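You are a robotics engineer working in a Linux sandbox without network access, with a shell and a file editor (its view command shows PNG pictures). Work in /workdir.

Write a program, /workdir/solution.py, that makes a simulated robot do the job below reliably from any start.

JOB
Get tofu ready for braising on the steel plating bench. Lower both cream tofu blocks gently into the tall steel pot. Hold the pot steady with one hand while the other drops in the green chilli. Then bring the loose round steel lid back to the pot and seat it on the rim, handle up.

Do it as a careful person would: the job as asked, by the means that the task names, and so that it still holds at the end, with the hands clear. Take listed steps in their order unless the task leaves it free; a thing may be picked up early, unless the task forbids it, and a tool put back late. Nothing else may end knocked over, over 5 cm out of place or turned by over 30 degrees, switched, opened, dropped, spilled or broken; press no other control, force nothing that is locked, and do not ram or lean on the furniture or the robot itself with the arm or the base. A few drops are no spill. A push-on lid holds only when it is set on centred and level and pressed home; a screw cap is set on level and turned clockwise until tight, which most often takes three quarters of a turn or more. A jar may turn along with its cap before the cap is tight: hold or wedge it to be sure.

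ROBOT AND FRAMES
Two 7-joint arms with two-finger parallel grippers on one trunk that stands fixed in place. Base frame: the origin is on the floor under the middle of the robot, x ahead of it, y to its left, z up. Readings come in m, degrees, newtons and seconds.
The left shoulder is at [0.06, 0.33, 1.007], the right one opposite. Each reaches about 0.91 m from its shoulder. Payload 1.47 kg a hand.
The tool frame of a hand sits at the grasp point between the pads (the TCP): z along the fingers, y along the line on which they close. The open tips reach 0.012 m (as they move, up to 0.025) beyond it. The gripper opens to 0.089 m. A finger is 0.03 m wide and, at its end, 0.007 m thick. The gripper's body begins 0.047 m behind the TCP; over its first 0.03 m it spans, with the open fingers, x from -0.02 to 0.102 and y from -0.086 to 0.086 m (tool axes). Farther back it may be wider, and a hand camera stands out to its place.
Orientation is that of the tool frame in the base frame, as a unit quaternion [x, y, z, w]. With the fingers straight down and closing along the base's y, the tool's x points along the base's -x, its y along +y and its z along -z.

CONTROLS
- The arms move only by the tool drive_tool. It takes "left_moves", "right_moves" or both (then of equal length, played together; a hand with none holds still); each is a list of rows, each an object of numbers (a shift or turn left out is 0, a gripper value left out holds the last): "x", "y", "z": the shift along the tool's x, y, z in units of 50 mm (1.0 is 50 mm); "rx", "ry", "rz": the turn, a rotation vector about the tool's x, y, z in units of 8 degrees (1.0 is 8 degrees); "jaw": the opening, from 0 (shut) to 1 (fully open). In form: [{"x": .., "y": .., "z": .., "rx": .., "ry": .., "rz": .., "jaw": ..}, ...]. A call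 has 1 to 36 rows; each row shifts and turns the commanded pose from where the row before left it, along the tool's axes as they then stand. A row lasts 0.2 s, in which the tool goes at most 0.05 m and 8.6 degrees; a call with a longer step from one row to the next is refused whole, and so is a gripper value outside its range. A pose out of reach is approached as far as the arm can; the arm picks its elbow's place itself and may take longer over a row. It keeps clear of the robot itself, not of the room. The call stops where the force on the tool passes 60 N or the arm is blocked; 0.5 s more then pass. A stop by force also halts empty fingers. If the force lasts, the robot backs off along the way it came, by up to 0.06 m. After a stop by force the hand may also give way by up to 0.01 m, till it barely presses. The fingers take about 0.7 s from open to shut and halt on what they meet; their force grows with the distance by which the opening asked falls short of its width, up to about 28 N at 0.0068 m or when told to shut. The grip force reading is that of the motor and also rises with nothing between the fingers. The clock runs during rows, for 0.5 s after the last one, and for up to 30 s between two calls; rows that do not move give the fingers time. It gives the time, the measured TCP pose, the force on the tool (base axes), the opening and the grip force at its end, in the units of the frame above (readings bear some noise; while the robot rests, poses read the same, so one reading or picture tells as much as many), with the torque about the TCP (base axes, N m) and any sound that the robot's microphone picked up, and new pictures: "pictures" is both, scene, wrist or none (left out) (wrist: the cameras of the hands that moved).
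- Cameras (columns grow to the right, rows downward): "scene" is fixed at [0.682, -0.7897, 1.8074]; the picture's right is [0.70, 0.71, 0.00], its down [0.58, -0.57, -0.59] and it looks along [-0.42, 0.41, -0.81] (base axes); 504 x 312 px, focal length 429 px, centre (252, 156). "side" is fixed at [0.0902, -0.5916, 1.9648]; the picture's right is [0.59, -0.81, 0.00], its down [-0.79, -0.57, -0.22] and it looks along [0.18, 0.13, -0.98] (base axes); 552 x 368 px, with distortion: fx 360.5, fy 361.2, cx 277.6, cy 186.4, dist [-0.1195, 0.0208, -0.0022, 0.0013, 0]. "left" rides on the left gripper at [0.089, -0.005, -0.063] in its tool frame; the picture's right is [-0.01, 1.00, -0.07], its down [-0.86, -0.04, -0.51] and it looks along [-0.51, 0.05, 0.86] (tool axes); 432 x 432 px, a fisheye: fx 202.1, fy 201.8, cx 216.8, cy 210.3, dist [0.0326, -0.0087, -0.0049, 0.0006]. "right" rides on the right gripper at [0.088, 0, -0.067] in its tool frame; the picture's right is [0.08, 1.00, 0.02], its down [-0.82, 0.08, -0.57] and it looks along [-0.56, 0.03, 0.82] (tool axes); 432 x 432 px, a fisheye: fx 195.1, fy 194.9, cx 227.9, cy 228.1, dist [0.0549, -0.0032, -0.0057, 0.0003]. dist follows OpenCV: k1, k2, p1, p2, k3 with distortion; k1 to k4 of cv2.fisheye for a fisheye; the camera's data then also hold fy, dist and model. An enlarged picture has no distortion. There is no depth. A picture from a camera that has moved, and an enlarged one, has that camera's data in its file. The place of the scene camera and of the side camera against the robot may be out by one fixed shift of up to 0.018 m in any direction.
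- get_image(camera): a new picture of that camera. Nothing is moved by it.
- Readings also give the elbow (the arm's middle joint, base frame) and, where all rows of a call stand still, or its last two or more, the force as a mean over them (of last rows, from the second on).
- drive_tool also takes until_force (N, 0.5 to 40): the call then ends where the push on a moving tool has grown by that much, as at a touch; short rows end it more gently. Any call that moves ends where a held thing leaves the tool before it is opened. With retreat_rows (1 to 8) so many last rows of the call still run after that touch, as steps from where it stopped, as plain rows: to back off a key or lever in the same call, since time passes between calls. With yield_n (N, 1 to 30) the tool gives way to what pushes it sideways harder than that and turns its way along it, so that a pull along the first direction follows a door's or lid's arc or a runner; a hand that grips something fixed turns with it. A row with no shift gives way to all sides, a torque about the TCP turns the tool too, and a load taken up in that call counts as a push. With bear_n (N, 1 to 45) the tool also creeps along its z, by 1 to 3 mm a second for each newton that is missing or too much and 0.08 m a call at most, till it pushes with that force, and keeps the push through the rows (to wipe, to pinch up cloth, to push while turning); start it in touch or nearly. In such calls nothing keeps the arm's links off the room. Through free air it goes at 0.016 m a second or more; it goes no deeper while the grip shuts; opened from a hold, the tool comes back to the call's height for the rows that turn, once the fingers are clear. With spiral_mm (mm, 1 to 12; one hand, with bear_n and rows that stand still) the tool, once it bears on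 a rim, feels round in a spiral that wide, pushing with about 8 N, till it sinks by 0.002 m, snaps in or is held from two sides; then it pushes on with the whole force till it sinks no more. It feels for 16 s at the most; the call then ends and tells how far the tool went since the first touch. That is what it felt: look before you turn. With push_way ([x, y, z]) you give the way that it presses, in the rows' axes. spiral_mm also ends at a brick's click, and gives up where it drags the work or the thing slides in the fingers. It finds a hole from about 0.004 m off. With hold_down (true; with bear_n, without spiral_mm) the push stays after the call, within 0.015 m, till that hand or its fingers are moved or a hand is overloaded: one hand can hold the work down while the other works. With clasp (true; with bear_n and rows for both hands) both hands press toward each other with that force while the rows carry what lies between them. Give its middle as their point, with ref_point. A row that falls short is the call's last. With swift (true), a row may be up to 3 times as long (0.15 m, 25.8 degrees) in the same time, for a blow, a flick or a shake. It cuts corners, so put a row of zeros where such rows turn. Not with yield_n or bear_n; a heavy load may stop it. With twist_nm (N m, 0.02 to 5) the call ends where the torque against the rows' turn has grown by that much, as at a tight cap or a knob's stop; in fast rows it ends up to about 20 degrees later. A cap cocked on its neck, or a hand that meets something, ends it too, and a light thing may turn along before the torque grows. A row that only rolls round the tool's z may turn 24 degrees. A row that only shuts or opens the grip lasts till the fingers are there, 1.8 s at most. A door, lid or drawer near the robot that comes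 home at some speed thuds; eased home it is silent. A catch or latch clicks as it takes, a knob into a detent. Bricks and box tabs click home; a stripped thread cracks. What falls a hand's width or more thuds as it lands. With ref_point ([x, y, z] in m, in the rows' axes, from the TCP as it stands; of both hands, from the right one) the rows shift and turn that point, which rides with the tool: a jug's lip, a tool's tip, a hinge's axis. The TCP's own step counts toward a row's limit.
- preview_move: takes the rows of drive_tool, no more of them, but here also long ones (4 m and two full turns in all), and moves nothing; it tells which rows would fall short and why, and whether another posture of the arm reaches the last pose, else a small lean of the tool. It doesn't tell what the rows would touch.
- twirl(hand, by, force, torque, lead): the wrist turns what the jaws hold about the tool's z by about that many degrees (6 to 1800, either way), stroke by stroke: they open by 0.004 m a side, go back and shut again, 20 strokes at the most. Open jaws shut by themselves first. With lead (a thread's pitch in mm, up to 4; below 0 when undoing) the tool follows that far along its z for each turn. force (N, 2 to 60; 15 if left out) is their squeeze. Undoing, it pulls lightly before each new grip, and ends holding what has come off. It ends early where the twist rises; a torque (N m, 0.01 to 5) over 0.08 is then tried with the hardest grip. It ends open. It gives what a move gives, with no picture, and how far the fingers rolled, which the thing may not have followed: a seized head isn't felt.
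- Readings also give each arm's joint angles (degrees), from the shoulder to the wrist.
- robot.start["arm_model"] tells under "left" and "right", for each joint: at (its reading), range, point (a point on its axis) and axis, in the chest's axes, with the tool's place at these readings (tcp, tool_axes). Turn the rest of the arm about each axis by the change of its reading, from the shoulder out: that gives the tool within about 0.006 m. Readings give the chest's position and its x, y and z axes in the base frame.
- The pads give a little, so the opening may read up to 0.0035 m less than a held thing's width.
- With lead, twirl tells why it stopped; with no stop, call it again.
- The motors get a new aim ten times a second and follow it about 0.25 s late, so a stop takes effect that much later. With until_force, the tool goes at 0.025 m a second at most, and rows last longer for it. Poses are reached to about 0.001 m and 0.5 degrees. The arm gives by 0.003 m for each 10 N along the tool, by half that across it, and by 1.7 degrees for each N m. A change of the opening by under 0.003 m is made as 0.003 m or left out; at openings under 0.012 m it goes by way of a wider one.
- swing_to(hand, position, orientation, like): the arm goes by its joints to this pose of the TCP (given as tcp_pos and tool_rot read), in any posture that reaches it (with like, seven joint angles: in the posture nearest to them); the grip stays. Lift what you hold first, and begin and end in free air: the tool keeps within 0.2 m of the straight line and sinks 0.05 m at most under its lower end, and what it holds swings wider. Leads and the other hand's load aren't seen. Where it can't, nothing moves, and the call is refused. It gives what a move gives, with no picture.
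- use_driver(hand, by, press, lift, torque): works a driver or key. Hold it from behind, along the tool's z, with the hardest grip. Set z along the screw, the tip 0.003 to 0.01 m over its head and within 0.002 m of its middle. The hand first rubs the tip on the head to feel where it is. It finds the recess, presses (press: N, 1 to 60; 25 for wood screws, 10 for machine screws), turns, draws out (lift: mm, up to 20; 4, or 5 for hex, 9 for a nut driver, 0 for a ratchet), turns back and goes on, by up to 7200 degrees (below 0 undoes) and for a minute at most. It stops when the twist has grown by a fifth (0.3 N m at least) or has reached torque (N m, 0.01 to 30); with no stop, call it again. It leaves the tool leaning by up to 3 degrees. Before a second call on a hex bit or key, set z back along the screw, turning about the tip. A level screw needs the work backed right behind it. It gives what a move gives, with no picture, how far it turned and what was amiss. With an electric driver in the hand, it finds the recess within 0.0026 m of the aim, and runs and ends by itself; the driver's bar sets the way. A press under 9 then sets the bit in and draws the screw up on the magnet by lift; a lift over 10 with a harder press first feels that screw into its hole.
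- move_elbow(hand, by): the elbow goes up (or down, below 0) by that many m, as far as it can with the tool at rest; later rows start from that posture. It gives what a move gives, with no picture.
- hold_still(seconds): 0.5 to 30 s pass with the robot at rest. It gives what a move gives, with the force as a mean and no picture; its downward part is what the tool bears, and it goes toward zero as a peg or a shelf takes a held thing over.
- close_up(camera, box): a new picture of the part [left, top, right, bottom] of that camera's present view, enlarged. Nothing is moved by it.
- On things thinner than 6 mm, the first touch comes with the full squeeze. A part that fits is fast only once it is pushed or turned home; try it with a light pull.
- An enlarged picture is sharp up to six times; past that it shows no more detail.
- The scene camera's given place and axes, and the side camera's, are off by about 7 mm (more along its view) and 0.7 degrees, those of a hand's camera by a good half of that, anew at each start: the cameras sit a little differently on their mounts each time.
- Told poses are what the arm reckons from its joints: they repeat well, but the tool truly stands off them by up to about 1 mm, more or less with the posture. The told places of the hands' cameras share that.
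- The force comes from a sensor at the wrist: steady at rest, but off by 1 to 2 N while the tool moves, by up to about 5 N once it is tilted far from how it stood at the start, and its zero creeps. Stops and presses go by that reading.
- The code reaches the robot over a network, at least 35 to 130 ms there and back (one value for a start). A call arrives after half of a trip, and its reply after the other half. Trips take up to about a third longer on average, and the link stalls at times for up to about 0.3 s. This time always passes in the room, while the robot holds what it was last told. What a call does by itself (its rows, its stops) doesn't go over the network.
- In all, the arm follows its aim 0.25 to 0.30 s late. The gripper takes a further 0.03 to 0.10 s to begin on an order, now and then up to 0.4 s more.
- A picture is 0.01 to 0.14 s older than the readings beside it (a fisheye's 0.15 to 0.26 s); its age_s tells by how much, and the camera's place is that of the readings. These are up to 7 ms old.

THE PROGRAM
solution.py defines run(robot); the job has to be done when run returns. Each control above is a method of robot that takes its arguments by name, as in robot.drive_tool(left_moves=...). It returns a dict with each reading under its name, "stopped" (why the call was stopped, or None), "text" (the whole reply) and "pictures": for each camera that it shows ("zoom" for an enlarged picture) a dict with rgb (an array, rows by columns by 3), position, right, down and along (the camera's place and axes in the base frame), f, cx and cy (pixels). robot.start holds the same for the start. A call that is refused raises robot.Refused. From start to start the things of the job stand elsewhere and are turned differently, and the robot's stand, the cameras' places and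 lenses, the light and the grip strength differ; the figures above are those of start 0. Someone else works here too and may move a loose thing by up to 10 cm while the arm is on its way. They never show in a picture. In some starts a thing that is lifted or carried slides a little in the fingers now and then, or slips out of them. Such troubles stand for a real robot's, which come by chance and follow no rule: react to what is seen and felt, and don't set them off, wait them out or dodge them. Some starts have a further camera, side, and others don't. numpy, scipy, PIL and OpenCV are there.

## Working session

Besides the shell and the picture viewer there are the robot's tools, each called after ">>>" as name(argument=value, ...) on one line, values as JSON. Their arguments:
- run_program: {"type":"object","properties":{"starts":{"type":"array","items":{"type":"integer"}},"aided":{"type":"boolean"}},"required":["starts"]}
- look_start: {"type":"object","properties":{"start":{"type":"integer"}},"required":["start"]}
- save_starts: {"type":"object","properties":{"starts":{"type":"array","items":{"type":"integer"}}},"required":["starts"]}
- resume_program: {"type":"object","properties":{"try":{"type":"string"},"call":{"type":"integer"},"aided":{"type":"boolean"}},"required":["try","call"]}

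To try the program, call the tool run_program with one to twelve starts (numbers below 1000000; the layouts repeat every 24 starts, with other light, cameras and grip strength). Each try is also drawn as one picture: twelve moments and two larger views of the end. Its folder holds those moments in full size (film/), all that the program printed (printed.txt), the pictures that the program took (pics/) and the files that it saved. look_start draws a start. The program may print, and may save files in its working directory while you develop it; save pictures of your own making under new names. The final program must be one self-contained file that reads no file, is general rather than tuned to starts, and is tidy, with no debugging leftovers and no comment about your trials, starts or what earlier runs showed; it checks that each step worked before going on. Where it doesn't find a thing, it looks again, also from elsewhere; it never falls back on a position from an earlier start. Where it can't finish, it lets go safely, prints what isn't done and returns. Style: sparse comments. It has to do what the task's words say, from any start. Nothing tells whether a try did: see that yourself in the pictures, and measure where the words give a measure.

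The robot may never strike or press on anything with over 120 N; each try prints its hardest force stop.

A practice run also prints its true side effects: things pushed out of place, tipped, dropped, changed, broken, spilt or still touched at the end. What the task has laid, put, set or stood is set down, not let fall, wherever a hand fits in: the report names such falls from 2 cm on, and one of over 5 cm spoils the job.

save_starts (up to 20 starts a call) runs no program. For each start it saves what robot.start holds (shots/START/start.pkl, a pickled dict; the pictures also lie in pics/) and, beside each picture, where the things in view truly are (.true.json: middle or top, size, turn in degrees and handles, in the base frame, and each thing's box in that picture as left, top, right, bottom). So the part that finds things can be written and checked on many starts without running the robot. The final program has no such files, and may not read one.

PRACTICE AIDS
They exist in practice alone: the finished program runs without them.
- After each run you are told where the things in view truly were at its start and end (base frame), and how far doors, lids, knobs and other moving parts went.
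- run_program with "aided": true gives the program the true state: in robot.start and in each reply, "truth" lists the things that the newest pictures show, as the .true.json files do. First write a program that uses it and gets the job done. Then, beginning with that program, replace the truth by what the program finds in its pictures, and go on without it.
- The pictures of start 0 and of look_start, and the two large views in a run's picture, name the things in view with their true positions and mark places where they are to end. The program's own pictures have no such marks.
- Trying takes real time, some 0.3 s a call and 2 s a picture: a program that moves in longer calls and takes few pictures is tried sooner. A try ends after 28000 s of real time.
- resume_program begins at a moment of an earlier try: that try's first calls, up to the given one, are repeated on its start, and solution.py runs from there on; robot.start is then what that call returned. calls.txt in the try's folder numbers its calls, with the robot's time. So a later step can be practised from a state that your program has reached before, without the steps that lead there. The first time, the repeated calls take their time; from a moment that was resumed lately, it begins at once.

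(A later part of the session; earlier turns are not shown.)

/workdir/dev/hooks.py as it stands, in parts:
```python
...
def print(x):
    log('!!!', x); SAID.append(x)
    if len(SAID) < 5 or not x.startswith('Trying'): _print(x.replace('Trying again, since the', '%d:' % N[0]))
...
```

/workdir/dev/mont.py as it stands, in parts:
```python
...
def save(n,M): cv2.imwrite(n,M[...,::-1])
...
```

```bash
cd /workdir; cat src/72_tongs.py
```

```text
# ---------------------------------------------------------------- a block that is caught on the tongs

DEEP = 0.062  # with more of an arm than this inside it, a block is pierced through its middle
FEED = 0.062
PUSHES = np.linspace(0.155, 0.203, 4)  # places on the shaft, from the hinge


def skewer(tongs, block):
    """Of the arm that lies deepest in the block: how deep, its side, and where along it the block begins and ends."""
    x = np.arange(0.05, Tongs.LENGTH + 0.001, 0.002)
    depths = {side: -block.distance(tongs.place(Tongs.arm(x, side))) for side in (1, -1)}
    side = max(depths, key=lambda s: depths[s].max())
    deepest = depths[side].max()
    return deepest, side, *x[depths[side] > min(deepest, 0) - 0.002][[0, -1]]


def tongs_grips(room, side, entry):
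    x, tilt = choices(np.arange(0.095, min(entry - 0.02, 0.2), 0.006), [0, 10, 20, 30, 40])
    R = pointing_down(azimuth(Tongs.arm(0, side) - Tongs.arm(1, side)), tilt)
    poses = fingertips(Tongs.arm(x, side) * [1, 1, 0] + np.outer(low_tips(tilt), UP), R, 0.004)
    return grips(room.near, room.tongs, poses, 10 * np.abs(x - 0.155) + np.abs(tilt - 10) / 40, 0.004, (0.018, 0.010))


def nudge_tongs(room, block):
    """Swings the tongs' tips a little away from a block that only touches them."""
    tongs, arm = room.tongs, room.near
    _, side, entry, _ = skewer(tongs, block)
    away = np.sign(Tongs.arm(entry, side)[1] - tongs.local(block.foot)[1])
    grip, = few(tongs_grips(room, side, entry), 1, "take the tongs")
    swung = tongs.pose @ frame(R=turn(away * 0.12 * UP)) @ inv(tongs.pose) @ grip.pose
    pick(room, tongs, grip)
    arm.move(raised(swung, 0.002), 0.004)
    let_go(arm, grip.opening)


def hinge_grips():
    """Poses in the tongs' frame that clamp both arms from the side, just ahead of the hinge."""
    way, up = choices([-90, -75, -60, -45, 45, 60, 75, 90], [1, -1])
    z, y = heading(way), np.outer(up, UP)
    return fingertips([0.05, 0, Tongs.MIDDLE] + 0.02 * z, np.stack([np.cross(y, z), y, z], -1), 0.018)


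def astride(side, x, z, tilt=0):
    """Poses in the tongs' frame with the fingers on both sides of an arm, their tips at these lengths and heights."""
    R = pointing_down(azimuth(Tongs.arm(0, side) - Tongs.arm(1, side)), tilt)
    return fingertips(xyz(x, Tongs.arm(x, side)[..., 1], z), R, 0.01)


def stroke_along(side, start):
    """Stations of the fingers that push a block off the tip: two to get ready, five of the push and two beyond."""
    return astride(side, np.r_[start, np.linspace(start, 0.29, 6), 0.311, 0.331], -0.01, 10)


def stroke_down(side, x):
    """Stations of the fingers that push a block down from the shaft: above it, past the shaft, and well past."""
    return astride(side, np.full(3, x), [0.045, -0.015, -0.033], [0, 0, 9])


def backstop(side):
    """Poses of the fingers above and astride the paddle."""
    return astride(side, Tongs.SHAFT + 0.015, np.array([0.05, -0.003]))


def above_bench(room, poses, on_shaft):
    lowest = carried(poses, hand_points(0.01)[:60])[..., 2].min(-1)
    return raised(poses, np.maximum(room.height + (0.026 if on_shaft else 0.004) - lowest, 0)[:, None])


def work_poses(room, block, side, on_shaft):
    """Poses of the tongs, tips down over the bench with room for the block to land, and what each costs."""
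    tongs = room.tongs
    pitches = np.radians([20, 24, 28] if on_shaft else [22, 16])
    pitched = frame(R=turn(np.outer(pitches, [0, 1, 0])))
    pitched = pitched @ frame(-Tongs.arm(Tongs.LENGTH, side) * [1, 1, 0])
    lowest = carried(pitched, tongs.local(block.body()))[..., 2].min(1)
    pitched[:, 2, 3] += 0.002 if on_shaft else np.maximum(0.010, 0.003 - lowest)
    spots = room.spots(block.foot, 0.35, 0.03, [block, tongs])
    k, yaw, pitch = choices(np.arange(len(spots)), tongs.yaw + np.arange(-120, 121, 15), np.arange(len(pitches)))
    stands = frame(spots[k], turn(np.outer(np.radians(yaw), UP)))
    poses = stands @ pitched[pitch]
    below = carried(pitched[0], tongs.local(block.foot)[None]) * [1, 1, 0]
    places = below - xyz([0, 0.06, 0.08, 0.08], [0, 0, 0.03, -0.03], 0) if on_shaft else xyz([0.07, 0.10, 0.15], 0, 0)
    places = carried(stands, places)
    landing = room.free(places[:, :2], [block]).min(1)
    passing = room.chilli.distance(carried(stands, xyz([0, -0.04, -0.08], 0, 0))).min(1)
    inside = [(points @ room.bench.inward).min(1) - room.bench.edge for points in (places, carried(poses, xyz([0.12], 0, 0)))]
    stretch = norm(poses[:, :3, 3] - room.far.chain.shoulder)
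    risk = tight(landing, 0.04, 0.09) + tight(passing, 0.04, 0.075) + 80 * np.maximum(np.subtract(0.05, inside), 0).sum(0)
    effort = tight(0.9 - stretch, 0, 0.25) + norm(spots[k] - block.foot) + ((yaw - tongs.yaw) / 120)**2
    return poses, risk + effort + pitch / 2


def plan_strip(room, block, grip):
    """Where both hands can work on the tongs: the cost, the near hand's pose there and its stroke, and the far hand's pose."""
    near, far, tongs = room.near, room.far, room.tongs
    _, side, entry, _ = skewer(tongs, block)
    hold = inv(tongs.pose) @ grip.pose
    on_shaft, held_at = entry < Tongs.SHAFT, carried(hold, tip_reach(0.004) * UP[None])[:, 0] - 0.002
    way = np.vstack([astride(side, held_at, 0.045), stroke_down(side, PUSHES[0])]) if on_shaft else stroke_along(side, held_at[0])
    ready = backstop(side)[1] if on_shaft else way[1]
    load = tongs.local(np.vstack([tongs.body(), block.body()]))
    clamps = hinge_grips()
    apart = np.min([ArmShape(pose, 0.02, []).distance(carried(clamps, hand_points(gap))).min(1)
                    for pose, gap in [(hold, 0.04), (way[0], 0.02), (way[-1], 0.02)]], axis=0)
    clamps, crowding = clamps[apart > 0.002], tight(apart[apart > 0.002], 0.002, 0.02)
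    poses, cost = work_poses(room, block, side, on_shaft)
    fixed = [thing for thing in room.things() if thing not in (block, tongs)]
    drawn = frame(Tongs.arm(0, side) - Tongs.arm(FEED * on_shaft, side))

    def clamp_costs(stands, obstacles):
        options = (stands[:, None] @ clamps).reshape(-1, 4, 4)
        reach = norm(options[:, :3, 3] - Chain.WRIST * options[:, :3, 2] - far.chain.shoulder)
        costs = in_turn(lambda i: np.where(reach[i] < 0.7, 0, np.inf),
                        lambda i: far.penalty(options[i], 0.04, obstacles, 0.02))(np.arange(len(options)))
        return costs.reshape(len(stands), -1) + crowding

    found = ranked(cost, in_turn(lambda some: near.penalty(above_bench(room, poses[some] @ way[-1], on_shaft), 0.03, fixed) / 2,
                                 lambda some: near.penalty(poses[some] @ ready, 0.03, fixed, 0) / 2,
                                 lambda some: near.penalty(poses[some] @ hold, 0.03, fixed, load=carried(inv(hold), load)),
                                 lambda some: clamp_costs(poses[some], fixed).min(1, initial=np.inf)), 60)
    plan = (np.inf,)
    for total, best in itertools.islice(found, 50):
        if total + 1 > plan[0]:
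            break
        start, path = poses[best] @ hold, above_bench(room, poses[best] @ way, on_shaft)
        shapes = [near.shape(pose, 0.02) for pose in (start, path[0], path[-1])]
        costs = clamp_costs(poses[best] @ np.stack([np.eye(4), drawn]), fixed + shapes).max(0)
        total, clamp = total + costs.min(), poses[best] @ clamps[costs.argmin()]
        if total < plan[0] and far.route(far.pose, far.joints, clamp @ frame(-0.06 * UP), 0.055, obstacles=fixed + shapes[:1]) is None:
            total += 1.5
        if total < plan[0]:
            plan = total, start, path, clamp
    return plan if np.isfinite(plan[0]) else None


def push_off(arm, path):
    """Pushes the block off the arm; False if it holds fast.

    The stroke is brisk, since tofu stretches under a slow push. Short jerks follow if a corner still clings.
    """
    def push():
        return (rest - arm.read("ft_force")) @ along

    along = unit((path[-1] - path[1])[:3, 3])
    rest = arm.read("ft_force")
    with contextlib.suppress(Trouble):
        arm.move(path[0], 0.015)
        arm.move(path[1], 0.015)
        rest = arm.read("ft_force")
        for stations in [2, 3, 4, 5, 6], [6], [5, 7], [7], [6, 8], [8], [6, 8], [8]:
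            with contextlib.suppress(Dropped):
                arm.follow(path[stations])
            if push() < 2:
                return True
            if push() > 42:
                break
    for pose in straight(arm.pose, path[1], 0.008):
        if push() > 1:
            with contextlib.suppress(Trouble):
                arm.move(pose)
    return False


def stir(arm, goal):
    """Goes to goal in a tight spiral, in which clinging tofu slides off the steel instead of stretching."""
    path = straight(arm.pose, goal, 0.0011)
    path = [*frame(0.007 * heading(60 * np.arange(len(path)))) @ path, goal]
    for first in range(0, len(path), 12):
        with contextlib.suppress(Dropped):
            arm.follow(path[first:first + 12])


def jab(arm, goal):
    """Goes to goal briskly, then makes up for what the arm gave. Thick tofu parts under this, and stretches otherwise."""
    with contextlib.suppress(Trouble):
        with contextlib.suppress(Dropped):
            arm.follow(straight(arm.pose, goal, 0.013))
        if norm(arm.read("ft_force")) < 48:
            arm.follow([goal])


def pin_down(room, pose, way, motion):
    """Pushes a block down from the shaft and holds it on the bench, while the other hand lifts the tongs out of it."""
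    near, far = room.near, room.far
    above, pinned, _ = above_bench(room, pose @ way, True)
    lifted = pinned @ inv(pose @ way[-1]) @ far.pose
    near.move(above, 0.015, gap=0.0135 if motion is stir else 0.010)
    motion(near, pinned)
    motion(far, lifted)


def push_back(room, pose, side, start):
    """Slides a block from the paddle up onto the shaft, by feeding the tongs' arm between the fingers."""
    near, far, clamp = room.near, room.far, room.far.pose
    over, stop = pose @ backstop(side)
    back = pose[:3, :3] @ (Tongs.arm(0, side) - Tongs.arm(1, side))
    near.move(start, 0.015, gap=0.026)
    far.move(frame(FEED * back) @ clamp, 0.015)
    near.follow([over, over, stop])
    near.jaw(0.016)
    far.move(clamp, 0.02)
    far.move(frame(0.008 * back) @ far.pose)
    with contextlib.suppress(Dropped):
        near.move(over, 0.015)
    near.follow([over, start])


def push_down(room, pose, clamp, side, pushes):
    """Makes one push after another, until the tongs weigh a block less."""
    near, far = room.near, room.far
    clamped, weights = inv(clamp) @ pose, []

    def weigh(rise):
        depth = (inv(far.pose @ clamped) @ near.pose)[2, 3] - tip_reach(near.gap)
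        clear = raised(near.pose, 0.055 + rise - depth)
        for _ in range(2):
            with contextlib.suppress(Dropped):
                near.move(clear, 0.015)
        far.move(raised(far.pose, rise), 0.008)
        return far.weight()

    def lighter():
        limit = np.median(weights[-3:]) - Block.WEIGHT / 2
        for rise in 0.012, 0.05:
            weight = weigh(rise)
            if weight > limit:
                weights.append(weight)
                return False
        return True

    weights += [weigh(0.012), weigh(0.005)]
    for motion, x in pushes:
        if far.feel(clamp, 8) and lighter():
            return True
        pin_down(room, far.pose @ clamped, stroke_down(side, x), motion)
        if lighter():
            return True
    return False


def regrip(arm, hold):
    """Takes the tongs' arm again at hold, coming along it or else from above."""
    for attempt in range(3):
        with contextlib.suppress(Trouble):
            arm.jaw(0.05 if attempt else 0.036)
            if attempt:
                arm.follow([arm.pose @ frame(-0.06 * UP), hold @ frame(-0.05 * UP)])
                arm.jaw(0.036)
            if not arm.feel(hold @ frame(0.008 * attempt * UP), 4) or arm.miss(hold) < 0.01:
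                arm.jaw(0.0)
                if arm.grips_something():
                    return True
    return False


def best_strip(room, block):
    _, side, entry, _ = skewer(room.tongs, block)
    plans = [(grip, plan_strip(room, block, grip)) for grip in itertools.islice(tongs_grips(room, side, entry), 3)]
    return min(((grip.cost + plan[0], grip, *plan[1:]) for grip, plan in plans if plan), key=lambda plan: plan[0], default=None)


def resting_poses(room, block, hold):
    """Poses of the hand that lay the tongs down as near their own place as the block allows, the best first."""
    tongs, arm = room.tongs, room.near
    x, y, yaw = choices(*[np.arange(-0.12, 0.121, 0.015)] * 2, np.arange(-40, 41, 8))
    poses = room.homes[tongs] @ frame(xyz(x, y, 0), turn(np.outer(np.radians(yaw), UP)))
    body = tongs.local(tongs.body())
    points = carried(poses, body)
    away, free = norm(points - carried(room.homes[tongs], body)).mean(1), room.free(points, [block]).min(1)
    cost = 60 * away + tight(block.distance(points).min(1), 0.012, 0.035)
    cost[free < min(0.004, free[away.argmin()])] = np.inf
    found = ranked(cost, lambda some: arm.penalty(poses[some] @ hold, 0.014, arm.obstacles()) / 4)
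    return [poses[k] @ hold for _, k in itertools.islice(found, 4)]


def shed(room, block, pose, path):
    """Works a block off the clamped tongs; False if it stays on."""
    _, side, entry, end = skewer(room.tongs, block)
    scar = Tongs.arm((entry + end) / 2, side) - room.tongs.local(block.foot)
    room.near.leave()
    room.near.jaw(0.010)
    if entry >= Tongs.SHAFT:
        block.foot = at_height(path[-1, :3, 3] + 0.02 * unit((path[-1] - path[1])[:3, 3]), room.height)
        return push_off(room.near, path)
    block.foot = at_height(carried(pose, Tongs.arm(np.array([0.18]), side, 0.02))[0], room.height)
    room.scars[block] = scar[1] * pose[:3, 1]
    clamp, length = room.far.pose, end - entry
    entry = min(entry, Tongs.SHAFT - length)
    pushes = [(jab, max(entry + length / 2 - 0.006, PUSHES[0]))] if length > DEEP else []
    pushes += [(stir, x) for x in np.arange(max(entry + 0.012, PUSHES[0]), 0.208, 0.018)]
    pushes += itertools.product([jab, stir, jab], PUSHES)
    if end > Tongs.SHAFT:
        push_back(room, pose, side, path[0])
    return push_down(room, pose, clamp, side, pushes)


def strip(room, block, grip, hold, path, clamp):
    """Frees a block from the tongs' arm while the other hand holds the hinge, and puts them back; False if it stays on."""
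    near, far, tongs = room.near, room.far, room.tongs
    in_tongs = inv(tongs.pose) @ grip.pose
    back = replace(grip, pose=room.homes[tongs] @ in_tongs)

    pick(room, tongs, grip)
    alone = near.held, near.load
    near.take(tongs, block)
    laden = near.held, near.load
    lift(near)
    near.travel(raised(hold, 0.035), step=0.015)
    near.move(hold, 0.006)
    near.check_grip()
    far.travel(clamp @ frame(-0.06 * UP), gap=0.055)
    far.feel(clamp, 5)
    far.jaw(0.0)
    if not far.grips_something():
        raise Trouble("the fingers missed the tongs' hinge")
    between = inv(far.pose) @ hold
    freed = False
    with contextlib.suppress(Trouble):
        freed = shed(room, block, hold @ inv(in_tongs), path)
    if not regrip(near, far.pose @ between):
        far.feel(raised(clamp, -0.05), 6)
        raise Trouble("the fingers missed the tongs")
    (near.held, near.load), near.origin = alone if freed else laden, back
    far.withdraw(0.055)
    lift(near)
    places = []
    if freed:
        near.travel(raised(back.pose, 0.075))
        with contextlib.suppress(Blocked):
            room.spot(block, room.look(block.foot, 0.36, 0.2, arm=far)[1:], 0.16)
        far.park()
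        places = resting_poses(room, block, in_tongs)
    set_down(near, places + [back.pose], back.opening, 3)
    return freed


def carry_tongs(room, target):
    options = heapq.merge(*[tongs_grips(room, side, Tongs.LENGTH) for side in (1, -1)], key=lambda grip: grip.cost)
    grip, = few(options, 1, "take the tongs")
    there = target @ inv(room.tongs.pose) @ grip.pose
    pick(room, room.tongs, grip)
    lift(room.near)
    set_down(room.near, [there], grip.opening, 3)
```

```bash
cd /workdir; awk '$1>=180 && $1<=335 {printf "%s:%s:%s ", $1, $2, substr($4,1,5)}' runs/142_start402/calls.txt; echo; ls runs/142_start402/film; cat src/50_arm.py
```

```text
180:348.4:drive 181:349.4:hold_ 182:349.5:get_i 183:349.6:close 184:358.5:drive 185:359.6:hold_ 186:359.6:get_i 187:359.7:close 188:360.7:drive 189:363.1:drive 190:364.2:drive 191:365.6:drive 192:369.4:drive 193:371.2:drive 194:376.3:drive 195:379.9:drive 196:381.1:drive 197:382.3:drive 198:383.5:drive 199:385.1:drive 200:386.8:drive 201:387.8:drive 202:389.1:drive 203:389.9:drive 204:391.3:drive 205:392.4:drive 206:393.4:drive 207:394.2:drive 208:395.1:drive 209:396.7:hold_ 210:397.5:drive 211:398.2:drive 212:399.0:drive 213:400.6:hold_ 214:402.3:drive 215:403.6:drive 216:406.8:drive 217:409.7:drive 218:412.7:drive 219:415.7:drive 220:416.8:drive 221:420.0:drive 222:422.9:drive 223:424.7:drive 224:426.8:drive 225:427.6:drive 226:428.6:drive 227:430.2:hold_ 228:432.5:drive 229:434.1:drive 230:437.2:drive 231:440.2:drive 232:443.1:drive 233:445.7:drive 234:448.7:drive 235:451.7:drive 236:453.4:drive 237:455.6:drive 238:456.4:drive 239:457.4:drive 240:458.9:hold_ 241:461.3:drive 242:462.9:drive 243:465.8:drive 244:468.8:drive 245:471.8:drive 246:473.3:drive 247:476.3:drive 248:479.3:drive 249:481.0:drive 250:482.7:drive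 251:483.8:drive 252:484.8:drive 253:486.3:hold_ 254:489.1:drive 255:490.4:drive 256:492.0:drive 257:492.8:drive 258:493.9:drive 259:494.7:drive 260:496.8:drive 261:497.6:drive 262:498.6:drive 263:500.1:hold_ 264:502.5:drive 265:504.2:drive 266:505.8:drive 267:506.5:drive 268:507.7:drive 269:508.5:drive 270:510.4:drive 271:511.4:drive 272:512.3:drive 273:513.9:hold_ 274:516.3:drive 275:517.8:drive 276:519.4:drive 277:520.3:drive 278:521.4:drive 279:523.0:drive 280:524.5:drive 281:525.3:drive 282:526.3:drive 283:527.9:hold_ 284:530.0:drive 285:531.4:drive 286:532.8:drive 287:533.6:drive 288:534.8:drive 289:535.5:drive 290:537.2:drive 291:538.2:drive 292:539.1:drive 293:540.7:hold_ 294:543.9:drive 295:545.2:drive 296:548.3:drive 297:551.4:drive 298:554.4:drive 299:557.4:drive 300:560.2:drive 301:563.2:drive 302:566.2:drive 303:567.7:drive 304:569.3:drive 305:571.5:drive 306:572.6:drive 307:578.2:drive 308:580.2:drive 309:581.5:drive 310:587.1:drive 311:588.5:drive 312:592.2:drive 313:595.4:drive 314:596.5:drive 315:597.5:drive 316:598.5:drive 317:599.5:drive 318:600.5:drive 319:601.7:drive 320:603.9:drive 321:605.0:hold_ 322:605.0:get_i 323:605.1:close 324:607.8:drive 325:608.9:hold_ 326:608.9:get_i 327:609.0:close 328:614.0:drive 329:615.1:hold_ 330:615.2:get_i 331:615.2:close 332:616.9:drive 333:618.0:hold_ 334:618.0:get_i 335:618.1:close 
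00_0s.png
01_37s.png
02_82s.png
03_112s.png
04_169s.png
05_207s.png
06_260s.png
07_312s.png
08_401s.png
09_497s.png
10_582s.png
11_718s.png

# ---------------------------------------------------------------- moving an arm

class Arm:
    """One arm: where it may go among the things of the room, and going there."""

    def __init__(self, room, name):
        self.room, self.name = room, name
        self.chain = Chain(room.robot.start, name)
        self.held, self.load, self.origin, self.other = {}, None, None, None
        self.failed = []

    def read(self, key):
        return np.array(self.room.latest[f"{self.name}_{key}"], float)

    @property
    def pose(self):
        return frame(self.read("tcp_pos"), Rotation.from_quat(self.read("tool_rot")).as_matrix())

    @property
    def joints(self):
        return np.radians(self.read("joint angles"))

    @property
    def gap(self):
        return float(np.clip(self.read("finger_gap"), 0, 0.089))

    def take(self, *things):
        self.held = {thing: inv(self.pose) @ thing.pose for thing in things}
        self.load = carried(inv(self.pose), np.vstack([thing.body() for thing in things]))

    def leave(self):
        """Notes that what the hand held now lies below it."""
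        for thing, relative in self.held.items():
            now = self.pose @ relative
            thing.foot, thing.yaw = at_height(now[:3, 3], self.room.height), azimuth(now[:3, 0])
        self.held, self.load = {}, None

    def weight(self):
        self.room.call("hold_still", seconds=1)
        return -self.read("ft_force")[2]

    def grips_something(self):
        return self.gap > 0.002 and self.read("finger_force") > 0.45

    def check_grip(self):
        if not self.grips_something() and not (self.room.chilli in self.held and self.room.chilli_in_hand()):
            self.leave()
            raise Dropped(f"the {self.name} hand is empty")

    def shape(self, pose=None, gap=None):
        if pose is None:
            return ArmShape(self.pose, self.gap, self.chain.balls(self.joints[None])[0])
        return ArmShape(pose, gap, self.chain.balls(self.chain.solve(pose[None])[0])[0])

    def obstacles(self, *skip):
        return [thing for thing in self.room.things() if thing not in skip] + [self.other.shape()]

    def hand_room(self, poses, gap, obstacles, load=None):
        """The least distance of the hand and its load from the obstacles and the bench, at each pose."""
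        local = hand_points(round(gap, 3))
        points = carried(poses, local if load is None else np.vstack([local, load]))
        room = np.min([norm(points[..., :2] - self.chain.shoulder[:2]) - 0.09, norm(points[..., :2]) - 0.06], axis=0)
        for thing in obstacles:
            near = thing.distance(carried(poses, -0.08 * UP[None]))[:, 0] < (0.2 if load is None else 0.35)
            room[near] = np.minimum(room[near], thing.distance(points[near]))
        slim = np.r_[local[:, 2] > -0.02, np.ones(points.shape[1] - len(local), bool)]
        return (np.minimum(room, points[..., 2] - self.room.height + 0.02 * slim) - 0.002 * ~slim).min(1)

    def arm_room(self, q, obstacles):
        centres = self.chain.balls(q)[:, :-4]
        room = [thing.distance(centres) for thing in obstacles] + [centres[..., 2] - self.room.height]
        return (np.min(room, axis=0) - Chain.BALLS[:-4]).min(1)

    def penalty(self, poses, gap, obstacles, lift=0.05, load=None):
        """How awkward each pose is, together with the pose that much above it."""
        def posture(some, by):
            q, miss = self.chain.solve(raised(poses[some], by))
            return (self.chain.strain(q, miss) + tight(self.arm_room(q, obstacles), 0.008, 0.04)) / 2

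        again = sum((norm((poses - pose)[:, :3, 3]) < 0.07) & (np.abs(poses - pose).max((1, 2)) < 0.15) for pose in self.failed)
        return again + in_turn(lambda some: tight(self.hand_room(poses[some], gap, obstacles, load), 0.002, 0.02),
                               lambda some: posture(some, 0), lambda some: posture(some, lift))(np.arange(len(poses)))

    def route(self, start, joints, goal, gap, step=0.045, obstacles=None):
        """Poses, one for each row, that lead up, across and down to goal."""
        centre, obstacles = at_height(self.chain.shoulder, 0), obstacles or self.obstacles()
        a, b = start[:3, 3] - centre, goal[:3, 3] - centre
        change = Rotation.from_matrix(goal[:3, :3] @ start[:3, :3].T).as_quat()
        short = wrap(2 * np.arctan2(change[2], change[3]), 2 * np.pi)
        ends = self.hand_room(np.stack([start, goal]), gap, obstacles, self.load) - 0.003
        tops = np.r_[max(a[2], b[2]) + np.arange(0, 0.33, 0.04), (a[2] + b[2]) / 2, min(a[2], b[2])]
        shapes = [(0, 1, 0.02), (0.2, 1, 0.02), (0, 0.8, 0.02), (0.3, 0.7, 0.015), (0, 1, 0.008), (0.4, 0.6, 0.008)]
        for (first, last, margin), top, spin in itertools.product(shapes, tops, [short, short - np.copysign(2 * np.pi, short)]):
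            lean = rotvec(start[:3, :3].T @ turn(-spin * UP) @ goal[:3, :3])
            share, z, need = [], [], []
            for s0, s1, z0, z1, room in [(0, first, a[2], top, ends[0]), (first, last, top, top, margin),
                                         (last, 1, top, b[2], ends[1])]:
                n = int(np.ceil(max(np.hypot((s1 - s0) * 1.1 * norm((b - a)[:2]), z1 - z0) / step,
                                    (s1 - s0) * np.degrees(np.hypot(spin, norm(lean))) / 7.5)))
                share, z = np.r_[share, np.linspace(s0, s1, n + 1)[1:]], np.r_[z, np.linspace(z0, z1, n + 1)[1:]]
                need += [min(room, margin)] * n
            radius = norm(a[:2]) + share * (norm(b[:2]) - norm(a[:2]))
            way = heading(azimuth(a) + share * wrap(azimuth(b) - azimuth(a)))
            path = frame(centre + radius[:, None] * way + np.outer(z, UP),
                         turn(np.outer(share * spin, UP)) @ start[:3, :3] @ turn(np.outer(share, lean)))
            if (self.hand_room(path, gap, obstacles, self.load) < need).any():
                continue
            q = self.chain.track(joints, path)
            if q is not None and self.arm_room(q, obstacles).min() > 0:
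                return path
        return None

    def follow(self, path, gap=None, **options):
        """Drives through the poses; True if a touch ended it."""
        rows, last = [], self.pose
        for pose in path:
            step = inv(last) @ pose
            twist = rotvec(step[:3, :3])
            n = int(max(norm(step[:3, 3]) / 0.049, np.degrees(norm(twist)) / 8.4)) + 1
            for i in range(n):
                values = np.r_[step[:3, 3] @ turn(twist * i / n) / 0.05, np.degrees(twist) / 8] / n
                rows.append(dict(zip(("x", "y", "z", "rx", "ry", "rz"), values.tolist())))
            last = pose
        if gap is not None:
            rows[0]["jaw"] = min(gap / 0.089, 1)
        for first in range(0, len(rows), 36):
            stopped = self.room.call("drive_tool", **{f"{self.name}_moves": rows[first:first + 36]}, **options)["stopped"]
            if stopped and "left the tool" in stopped:
                self.leave()
                raise Dropped(f"the {self.name} hand lost what it held")
            if stopped and "as was asked" not in stopped:
                raise Trouble(stopped)
            if stopped:
                return True
        return False

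    def miss(self, goal):
        step = inv(self.pose) @ goal
        return norm(step[:3, 3]) + 0.1 * norm(rotvec(step[:3, :3]))

    def move(self, goal, step=0.03, **options):
        """Goes straight to goal; True if a touch ended it."""
        touched = self.follow(straight(self.pose, goal, step), **options)
        if not touched and self.miss(goal) > 0.015:
            raise Trouble(f"the {self.name} arm fell short")
        return touched

    def feel(self, goal, force):
        """Creeps toward goal; True if something pushes back before it gets there."""
        rest = self.read("ft_force")
        for _ in range(5):
            if not self.move(goal, 0.004, until_force=force):
                return False
            if norm(self.read("ft_force") - rest) > 0.6 * force:
                break
        return True

    def jaw(self, *gaps):
        self.room.call("drive_tool", **{f"{self.name}_moves": [{"jaw": min(gap / 0.089, 1)} for gap in gaps]})

    def squeeze(self, gaps, enough):
        """Tries each gap until the forces felt so far are enough. The fingers make no small steps, so they open before each."""
        forces = [0, 0]
        for gap in gaps:
            self.jaw(min(self.gap, gap + 0.002) + 0.0045, gap)
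            forces.append(self.read("finger_force"))
            if enough(forces):
                return

    def swing(self, goal, joints=None):
        """Goes by the joints, as a rule into the posture with the elbow up; only for free air."""
        like = np.degrees(self.chain.solve(goal[None])[0][0] if joints is None else joints)
        try:
            self.room.call("swing_to", hand=self.name, position=goal[:3, 3].tolist(), like=like.tolist(),
                           orientation=Rotation.from_matrix(goal[:3, :3]).as_quat().tolist())
        except self.room.robot.Refused:
            return False
        return self.miss(goal) < 0.01

    def raise_elbow(self):
        """The plans count on a high elbow, but the arm lets it sink on its way."""
        postures = np.vstack([self.chain.solve(self.pose[None])[0], self.joints])
        planned, now = self.chain.forward(postures)[1][:, 3, 2]
        if planned - now > 0.03:
            with contextlib.suppress(self.room.robot.Refused):
                self.room.call("move_elbow", hand=self.name, by=float(planned - now))

    def travel(self, *goals, gap=None, step=None):
        """Goes to the first of the goals to which there is a way, and gives its number."""
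        step = step or (0.025 if self.held else 0.045)
        if self.miss(goals[0]) < 0.002:
            self.follow(goals[:1], gap)
            return 0
        for attempt in range(2):
            for k, goal in enumerate(goals):
                path = self.route(self.pose, self.joints, goal, max(self.gap, gap or 0), step)
                if path is not None:
                    self.follow(path, gap)
                    if self is self.room.near:
                        self.raise_elbow()
                    if self.miss(goal) < 0.008:
                        return k
            if self.held or attempt:
                break
            self.unwind(goals[0])
        self.failed += goals
        raise Blocked(f"the {self.name} arm found no way")

    def high_poses(self, near):
        """Poses in free air above near, the most alike first."""
        inward, upright = choices(np.arange(0, 0.3, 0.04), [0, 0.5, 1])
        way = unit(at_height(near[:3, 3] - self.chain.shoulder, 0))
        poses = frame(at_height(near[:3, 3], self.room.height + 0.36) - np.outer(inward, way),
                      turn(np.outer(upright, np.cross(near[:3, 2], -UP))) @ near[:3, :3])
        found = ranked(5 * inward + upright / 2, lambda some: self.penalty(poses[some], self.gap, self.obstacles(), 0))
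        return [poses[k] for _, k in found]

    def unwind(self, goal):
        """Rises into free air and there takes a posture from which goal is easy to reach."""
        here = self.pose
        top = self.room.height + 0.36
        if here[2, 3] < top - 0.03:
            lifts = raised(here, np.arange(0.02, top - here[2, 3], 0.02)[:, None])
            self.follow([*lifts[self.chain.solve(lifts)[1] < 0.001], *self.high_poses(here)[:1]] or lifts)
        if self.pose[2, 3] < top - 0.08:
            return
        for pose in self.high_poses(goal)[:10]:
            back = self.chain.track(self.chain.solve(goal[None])[0][0], straight(goal, pose, 0.02))
            if back is not None and self.route(pose, back[-1], goal, self.gap) is not None and self.swing(pose, back[-1]):
                return

    @property
    def rest(self):
        return frame(self.chain.shoulder + [0.27, 0, 0.24], pointing_down(10 * self.chain.outward))

    def park(self):
        if self.miss(self.rest) > 0.01 and not (self.pose[2, 3] > self.room.height + 0.33 and self.swing(self.rest)):
            self.travel(self.rest)

    def withdraw(self, opening):
        self.jaw(opening)
        self.move(self.pose @ frame(-0.06 * UP), 0.015)
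        self.park()
```

```bash
cd /workdir; cat src/74_tofu.py; cat dev/x_deep.py; cat dev/build.sh; cat dev/f.sh
```

```text
# ---------------------------------------------------------------- the tofu

SQUEEZES = np.arange(0.0035, 0.013, 0.001)
POT_TILT, POT_OFFSET = 10, 0.022
CRAMPED = 6.5


def tipping_grips(block):
    """Slanted grips on a flat block's width, from which it can be turned onto its end."""
    yaw, tilt, ahead = choices([0, 180], [50, 45, 55, 40, -30, -22], [0.002, -0.007, 0.011])
    tips = (np.sign(tilt) * ahead)[:, None] * heading(yaw) + np.outer(low_tips(tilt), UP)
    width = block.size[1] * block.scale
    return fingertips(tips, pointing_down(yaw, tilt), width), 30 * np.abs(ahead - 0.002) + 0.4 * (tilt < 0), width


def plain_grips(block, lengthwise):
    yaw, tilt, roll, ahead = choices([90 * lengthwise, 180 + 90 * lengthwise], [0, 15, 30, -15], [0, 10, -10],
                                     [0, 0.01, -0.01, 0.02, -0.02])
    width = block.size[0 if lengthwise else 1] * block.scale
    tips = ahead[:, None] * heading(yaw) + np.outer(low_tips(tilt, roll, width + 0.014), UP)
    cost = 40 * np.abs(ahead) + np.abs(tilt) / 100 + np.abs(roll) / 15 + 0.2 * lengthwise
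    return fingertips(tips, pointing_down(yaw, tilt, roll), width), cost, width


def top_grips(block):
    """Grips on the top of an upright block's thin sides."""
    yaw = np.array([0, 180])
    width = block.size[1] * block.scale
    tips = -0.006 * (block.size == Block.ON_END) * heading(yaw) + (block.size[2] * block.scale - 0.019) * UP
    return fingertips(tips, pointing_down(yaw, POT_TILT), width), np.zeros(2), width


def plan_place(room, block, grip, size):
    """The best places to put the block down in that attitude, such that its next grip fits there."""
    arm, obstacles = room.near, room.near.obstacles(block)
    hold = inv(block.pose) @ grip.pose
    if size != block.size:
        upright = turn(np.pi / 2 * UP) @ turn([0, np.copysign(np.pi / 2, hold[0, 2]), 0])
        hold = frame(size[2] * block.scale / 2 * UP, upright) @ frame(-block.size[2] * block.scale / 2 * UP) @ hold
    after = replace(block, size=size)
    nexts, next_costs, width = tipping_grips(after) if size == Block.FLAT else top_grips(after)
    nexts = nexts[next_costs == 0][::2] if size == Block.FLAT else nexts
    spots = room.spots(block.foot, 0.35, 0.05, [block])
    k, yaw = choices(np.arange(len(spots)), np.arange(0, 360, 15))
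    stands = frame(spots[k], turn(np.outer(np.radians(yaw), UP)))
    poses = stands @ hold
    cost = (2 * norm(spots[k] - block.foot) + tight(room.free(spots[k], [block]), 0.05, 0.08)
            + np.abs(wrap(azimuth(poses[:, :3, 1]) - azimuth(grip.pose[:3, 1]))) / 300)
    found = ranked(cost, in_turn(
        lambda some: arm.penalty(poses[some], grip.opening, obstacles),
        lambda some: np.min([arm.penalty(stands[some] @ pose, width + 0.014, obstacles) for pose in nexts], axis=0)))
    found = list(itertools.islice(found, 30))[::5]
    afters = [replace(after, foot=spots[k[best]], yaw=yaw[best]) for _, best in found]
    return found and (grip.cost + found[0][0], grip, [after.pose @ hold for after in afters], afters)


def best_move(room, block, reluctance):
    """A plan to stand a flat block on its end or, where the hand has no room for its next grip, to move a block."""
    arm, plans = room.near, []
    flat = block.size == Block.FLAT
    if flat:
        poses, costs, width = tipping_grips(block)
        # The end that sat on the tongs is hard to hold, so it had better go down.
        scar_up = np.maximum(-(block.pose @ poses)[:, :3, 2] @ room.scars.get(block, np.zeros(3)), 0)
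        for grip in itertools.islice(grips(arm, block, poses, costs + 120 * scar_up, width), 4):
            plans += filter(None, [plan_place(room, block, grip, Block.ON_END)])
            if plans and plans[-1][0] < grip.cost + 1:
                break
    if not plans or min(plan[0] for plan in plans) > reluctance:
        families = [plain_grips(block, False), plain_grips(block, True)]
        options = heapq.merge(*[grips(arm, block, *family) for family in families], key=lambda grip: grip.cost)
        moves = filter(None, (plan_place(room, block, grip, block.size) for grip in itertools.islice(options, 3)))
        plans += [(cost + reluctance - 1, *rest) for cost, *rest in itertools.islice(moves, 1)]
    return min(plans, key=lambda plan: plan[0], default=None)


def rearrange(room, block, grip, poses, afters):
    pick(room, block, grip, grip.width - SQUEEZES)
    lift(room.near)
    after, scar = afters[set_down(room.near, poses, grip.opening)], room.scars.pop(block, np.zeros(3))
    if after.size == block.size:
        room.scars[block] = turn(np.radians(after.yaw - block.yaw) * UP) @ scar
    block.become(after)


def lower(room, block, grip, taken):
    """Lowers an upright block onto the pot's floor, away from the places already taken."""
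    arm, pot = room.near, room.pot
    pick(room, block, grip, grip.width - SQUEEZES)
    lift(arm)
    blocked = []

    def plan():
        yaw = np.arange(0, 360, 10)
        poses = frame(pot.rim + POT_OFFSET * heading(yaw), pointing_down(yaw, POT_TILT))
        poses[:, 2, 3] += pot.foot[2] + Pot.FLOOR - carried(poses[0], arm.load)[:, 2].min()
        cost = arm.penalty(poses, arm.gap, arm.obstacles(pot), 0.2)
        for place in taken:
            cost = cost + tight(np.abs(wrap(yaw - azimuth(place) - pot.yaw)), 110, 200)
        for way in blocked:
            cost = cost + (np.abs(wrap(yaw - way)) < 15)
        order = np.argsort(cost if taken else cost + np.minimum(np.roll(cost, 18), 2))
        return few(poses[order[np.isfinite(cost[order])]], 6, "reach into the pot")

    for attempt in range(3):
        pose = hover_over_pot(room, plan)
        hover = arm.pose
        arm.feel(raised(pose, -0.008), 1.5)
        arm.check_grip()
        if arm.pose[2, 3] < pose[2, 3] + 0.018 or attempt == 2:
            break
        blocked.append(azimuth(pose[:3, 0]))
        arm.move(hover, 0.02)
    if arm.pose[2, 3] > pot.rim[2] - 0.02:
        raise Trouble("the tofu doesn't go into the pot")
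    let_go(arm, grip.width + 0.004, pot.rim[2] + 0.06 - arm.pose[2, 3])


def advance(room, block, taken, tries):
    """Takes a block one step on: off the tongs, onto its end, or into the pot."""
    tongs, views = room.tongs, room.locate(block)
    if tongs and tongs.distance(block.middle) < 0.1 and not room.spot(tongs, views, 0.06):
        room.locate(tongs)
    depth, _, entry, _ = skewer(tongs, block) if tongs else (-1, 0, 0, 0)
    at_tip = entry > Tongs.TIP
    caught = depth > 0 and not tries[shed] if at_tip else depth > -0.005
    if caught:
        room.homes.setdefault(tongs, tongs.pose)
        if depth < 0.006 and not at_tip and tries[nudge_tongs] <= tries[strip]:
            nudge_tongs(room, block)
            tries[nudge_tongs] += 1
            return
        if tries[strip] == 3:
            raise Hopeless("a tofu block is stuck fast on the tongs")
        step, plan = strip, functools.partial(best_strip, room, block)
    else:
        grip = block.size != Block.FLAT and next(grips(room.near, block, *top_grips(block)), None)
        if grip:
            return lower(room, block, grip, taken)
        step, plan = rearrange, functools.partial(best_move, room, block, 2 + tries[rearrange])
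    cost, *how = plan() or [np.inf]
    if cost > CRAMPED * (1 + tries[make_way]) and make_way(room, block, plan, cost - 1.5):
        tries[make_way] += 1
    elif how:
        if step(room, block, *how):
            tries[shed] += 1
        tries[step] += 1
    else:
        raise Blocked("there is no room to work on the tofu")


def tofu_into_pot(room):
    pot, tongs = room.pot, room.tongs
    taken, tries = [], collections.defaultdict(collections.Counter)

    def one_more(view):
        inside = [block for block, score in find(Block(), [view], pot.place(Pot.FLOOR * UP), 0.06) if score > 0.55]
        taken[:] = [pot.local(block.foot) for block in inside] or [pot.local(room.blocks[0].foot)]
        return len(inside) + len(room.blocks) > 2

    room.blocks.sort(key=lambda block: -tongs.distance(block.middle) if tongs else 0)
    for _ in range(24):
        block = room.blocks[0]
        with recovering(room):
            if landed_in_pot(room, block, one_more):
                room.blocks.remove(block)
                if room.blocks:
                    continue
                restore(room, tongs, carry_tongs, 0.03)
                return restore(room, pot, slide_pot, 0.018)
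            advance(room, block, taken, tries[block])
    raise Trouble("every try went wrong")


def _run(robot):
    room = Room(robot); a = room.near; room.height = 0.829
    def pic(): _print(a.pose[2, 3], a.gap, a.read('finger_force'), a.read('ft_force'))
    a.feel(raised(a.pose, 0.903 - a.pose[2, 3]), 4)
    a.squeeze(0.030 - SQUEEZES - 0.004, lambda f: f[-1] > 3.3); pic()
    lift(a); pic(); a.move(raised(a.pose, 0.1), 0.025); room.call('hold_still', seconds=20); pic()
cd /workdir; cat src/*.py > solution.py
for f in "$@"; do cat dev/$f.py >> solution.py; done
python3 -m py_compile solution.py
W=400 bash /workdir/dev/lg.sh $1 $2 $3 $4 | grep -v "skewer\|find\|fit " | sed 's/advance\///; s/strip\///; s/ q\[[^]]*\]//; s/\(\.[0-9][0-9][0-9]\)[0-9]/\1/g; s/\b0\././g; s/ [0-9]*s / /' | cut -c1-130
```

```bash
cd /workdir; python3 -c "
from PIL import Image
ims=[Image.open('runs/142_start402/film/'+f) for f in ['08_401s.png','09_497s.png','10_582s.png']]
print(ims[0].size)
W,H=ims[0].size
box=(int(W*.5),int(H*.2),W,int(H*.85))
cs=[i.crop(box).resize((500,int(500*(box[3]-box[1])/(box[2]-box[0]))),Image.LANCZOS) for i in ims]
o=Image.new('RGB',(1500,cs[0].size[1]))
for k,c in enumerate(cs): o.paste(c,(500*k,0))
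o.save('v/a.png')
"; grep -n "class .*Trouble\|class .*Hopeless" -A2 src/10_base.py
cat > dev/x_peek.py <<'E'
def run(robot):
    s = robot.start
    print(s.get('stopped'))
    for h in ('left', 'right'):
        print(h, s[h + '_tcp_pos'], s[h + '_ft_force'], s[h + '_finger_gap'], s[h + '_finger_force'])
    robot.get_image(camera='scene')
    robot.close_up(camera='scene', box=[260, 90, 480, 260])
E
```

```text
(640, 400)
22:class Trouble(Exception):
23-    """A step went wrong in a way that a fresh look and another try may mend."""
24-
--
26:class Dropped(Trouble):
27-    """What a hand held has left it."""
28-
--
30:class Blocked(Trouble):
31-    """There is no room or no way for a move."""
32-
--
34:class Hopeless(Trouble):
35-    """No further try would help."""
36-
--
38:class Lost(Hopeless):
39-    """A thing can't be found anywhere on the bench."""
40-
```

View /workdir/v/a.png

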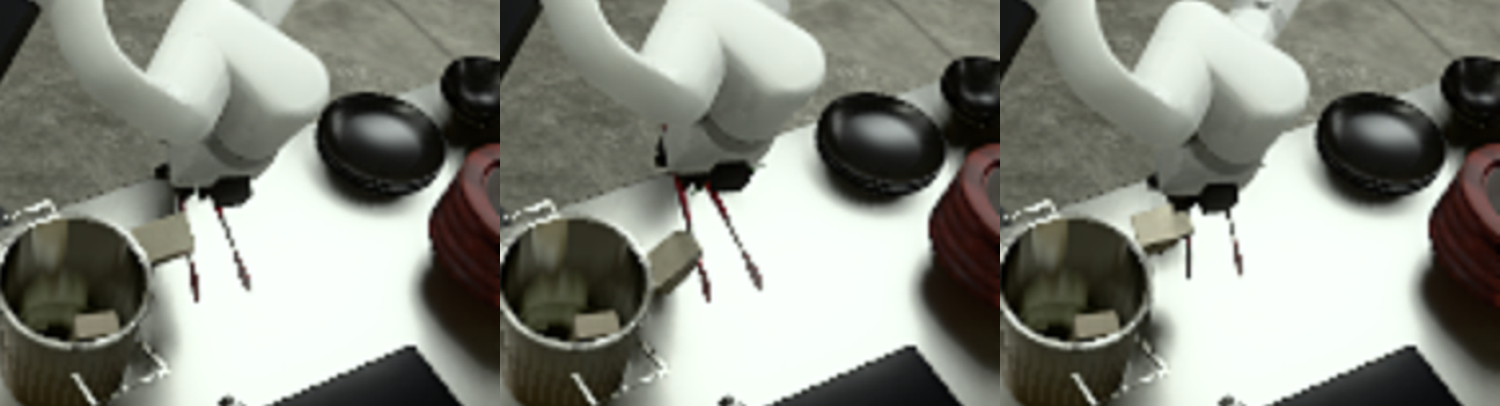

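```bash
cd /workdir; cp dev/x_peek.py solution.py
```

```text
(no output)
```

>>> resume_program(try="142_start402", call=304)

```text
start 402: the program ran to its end; ended at 569 s after 2 calls; force stops 0; side effects: tongs was pushed out of place; tongs is still touched; tongs/arm is still touched; picture: runs/143_start402/film.png
truly, at the start (base frame, m): tofu block middle [0.531, -0.388, 0.826]; soup pot middle [0.434, -0.552, 0.901], turned 139.0 degrees; tofu block middle [0.621, -0.294, 0.827]; chilli middle [0.574, -0.16, 0.821], turned 47.0 degrees; pot lid middle [0.192, -0.633, 0.831], turned 160.0 degrees
truly, at the end (base frame, m): tofu block middle [0.485, -0.483, 0.851]; soup pot middle [0.454, -0.5, 0.901], turned 139.0 degrees; tofu block middle [0.553, -0.358, 0.86]; chilli middle [0.574, -0.16, 0.821], turned 47.0 degrees; pot lid middle [0.192, -0.633, 0.831], turned 160.0 degrees; tongs middle [0.567, -0.28, 0.908], turned -51.0 degrees; induction plate heat dial middle [0.65, -0.508, 0.848], turned to 210.0 degrees (shut 210.0, open 0.0); side plate middle [0.754, -0.04, 0.846], turned -165.0 degrees; side plate middle [0.755, -0.04, 0.835], turned -23.0 degrees; side plate middle [0.756, -0.039, 0.825], turned -170.0 degrees; side plate middle [0.569, -0.338, 0.558], turned -92.0 degrees; side plate middle [0.569, -0.339, 0.536], turned 146.0 degrees; sizzle board middle [0.718, -0.106, 0.609], turned -146.0 degrees; side plate middle [0.569, -0.34, 0.525], turned -34.0 degrees; induction plate middle [0.831, -0.576, 0.844], turned -135.0 degrees; side plate middle [0.569, -0.339, 0.514], turned -166.0 degrees
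truly, parts that move: induction plate heat dial turns from 210 (shut) to 0 (open) degrees: 210 at the start, 210 to 210 on the way, 210 at the end
None
left [0.4995, -0.2057, 0.9319] [-3.9, 1.7, -6.5] 0.0223 27.1
right [0.5362, -0.3007, 0.9283] [5.1, -2.4, 3.8] 0.0205 22.5
```

>>> resume_program(try="142_start402", call=311)

```text
start 402: the program ran to its end; ended at 589 s after 2 calls; force stops 0; side effects: tongs on the floor; tofu on the floor; tongs was pushed out of place; tongs was dropped, not set down; picture: runs/144_start402/film.png
truly, at the start (base frame, m): tofu block middle [0.531, -0.388, 0.826]; soup pot middle [0.434, -0.552, 0.901], turned 139.0 degrees; tofu block middle [0.621, -0.294, 0.827]; chilli middle [0.574, -0.16, 0.821], turned 47.0 degrees; pot lid middle [0.192, -0.633, 0.831], turned 160.0 degrees
truly, at the end (base frame, m): tofu block middle [0.485, -0.483, 0.851]; soup pot middle [0.454, -0.5, 0.901], turned 139.0 degrees; tofu block middle [0.289, 0.502, 0.007]; chilli middle [0.573, -0.143, 0.818], turned 7.0 degrees; pot lid middle [0.192, -0.633, 0.831], turned 160.0 degrees; induction plate heat dial middle [0.65, -0.508, 0.848], turned to 210.0 degrees (shut 210.0, open 0.0); side plate middle [0.754, -0.04, 0.846], turned -165.0 degrees; side plate middle [0.755, -0.04, 0.835], turned -23.0 degrees; side plate middle [0.756, -0.039, 0.825], turned -170.0 degrees; induction plate middle [0.831, -0.576, 0.844], turned -135.0 degrees; sizzle plate middle [0.845, -0.591, 0.894], turned 135.0 degrees; sizzle board middle [0.94, -0.154, 0.919], turned 155.0 degrees; sizzle board middle [0.939, -0.153, 0.895], turned 155.0 degrees; sizzle board middle [0.939, -0.154, 0.871], turned 154.0 degrees
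truly, parts that move: induction plate heat dial turns from 210 (shut) to 0 (open) degrees: 210 at the start, 210 to 210 on the way, 210 at the end
None
left [0.3282, 0.3302, 1.2441] [0.2, 0.1, 0.4] 0.0547 0.1
right [0.5314, -0.3022, 0.9755] [0.5, -0.2, 0.0] 0.0131 24.4
```

>>> resume_program(try="142_start402", call=314)

```text
start 402: the program ran to its end; ended at 597 s after 2 calls; force stops 0; side effects: tongs on the floor; tofu on the floor; tongs was pushed out of place; tongs was dropped, not set down; picture: runs/145_start402/film.png
truly, at the start (base frame, m): tofu block middle [0.531, -0.388, 0.826]; soup pot middle [0.434, -0.552, 0.901], turned 139.0 degrees; tofu block middle [0.621, -0.294, 0.827]; chilli middle [0.574, -0.16, 0.821], turned 47.0 degrees; pot lid middle [0.192, -0.633, 0.831], turned 160.0 degrees
truly, at the end (base frame, m): tofu block middle [0.485, -0.483, 0.851]; soup pot middle [0.454, -0.5, 0.901], turned 139.0 degrees; tofu block middle [0.289, 0.502, 0.007]; chilli middle [0.573, -0.143, 0.818], turned 7.0 degrees; pot lid middle [0.192, -0.633, 0.831], turned 160.0 degrees; induction plate heat dial middle [0.65, -0.508, 0.848], turned to 210.0 degrees (shut 210.0, open 0.0); side plate middle [0.754, -0.04, 0.846], turned -165.0 degrees; side plate middle [0.755, -0.04, 0.835], turned -23.0 degrees; side plate middle [0.756, -0.039, 0.825], turned -170.0 degrees; side plate middle [0.569, -0.339, 0.613], turned -96.0 degrees; side plate middle [0.568, -0.339, 0.602], turned 42.0 degrees; sizzle board middle [0.939, -0.154, 0.847], turned 155.0 degrees; sizzle board middle [0.94, -0.153, 0.823], turned 155.0 degrees; sizzle board middle [0.939, -0.154, 0.871], turned 154.0 degrees; side plate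 middle [0.568, -0.339, 0.591], turned 83.0 degrees; sizzle board middle [0.939, -0.153, 0.895], turned 155.0 degrees
truly, parts that move: induction plate heat dial turns from 210 (shut) to 0 (open) degrees: 210 at the start, 210 to 210 on the way, 210 at the end
stopped in row 2 (right hand): the force on the tool changed by as much as was asked; the commanded pose now lies on the row's line, as far along as the tool got
left [0.3288, 0.3305, 1.2442] [0.3, -0.2, 0.6] 0.0547 0.1
right [0.6891, -0.2828, 0.8377] [0.3, -0.4, 0.6] 0.0131 24.4
```

```bash
cd /workdir; python3 -c "
from PIL import Image
import glob
fs=[sorted(glob.glob('runs/%d_start402/pics/*zoom.png'%r))[-1] for r in (143,144,145)]
print(fs)
ims=[Image.open(f) for f in fs]
o=Image.new('RGB',(sum(i.size[0] for i in ims),ims[0].size[1]))
x=0
for i in ims: o.paste(i,(x,0)); x+=i.size[0]
o.save('v/a.png')
"
```

```text
['runs/143_start402/pics/342_zoom.png', 'runs/144_start402/pics/351_zoom.png', 'runs/145_start402/pics/355_zoom.png']
```

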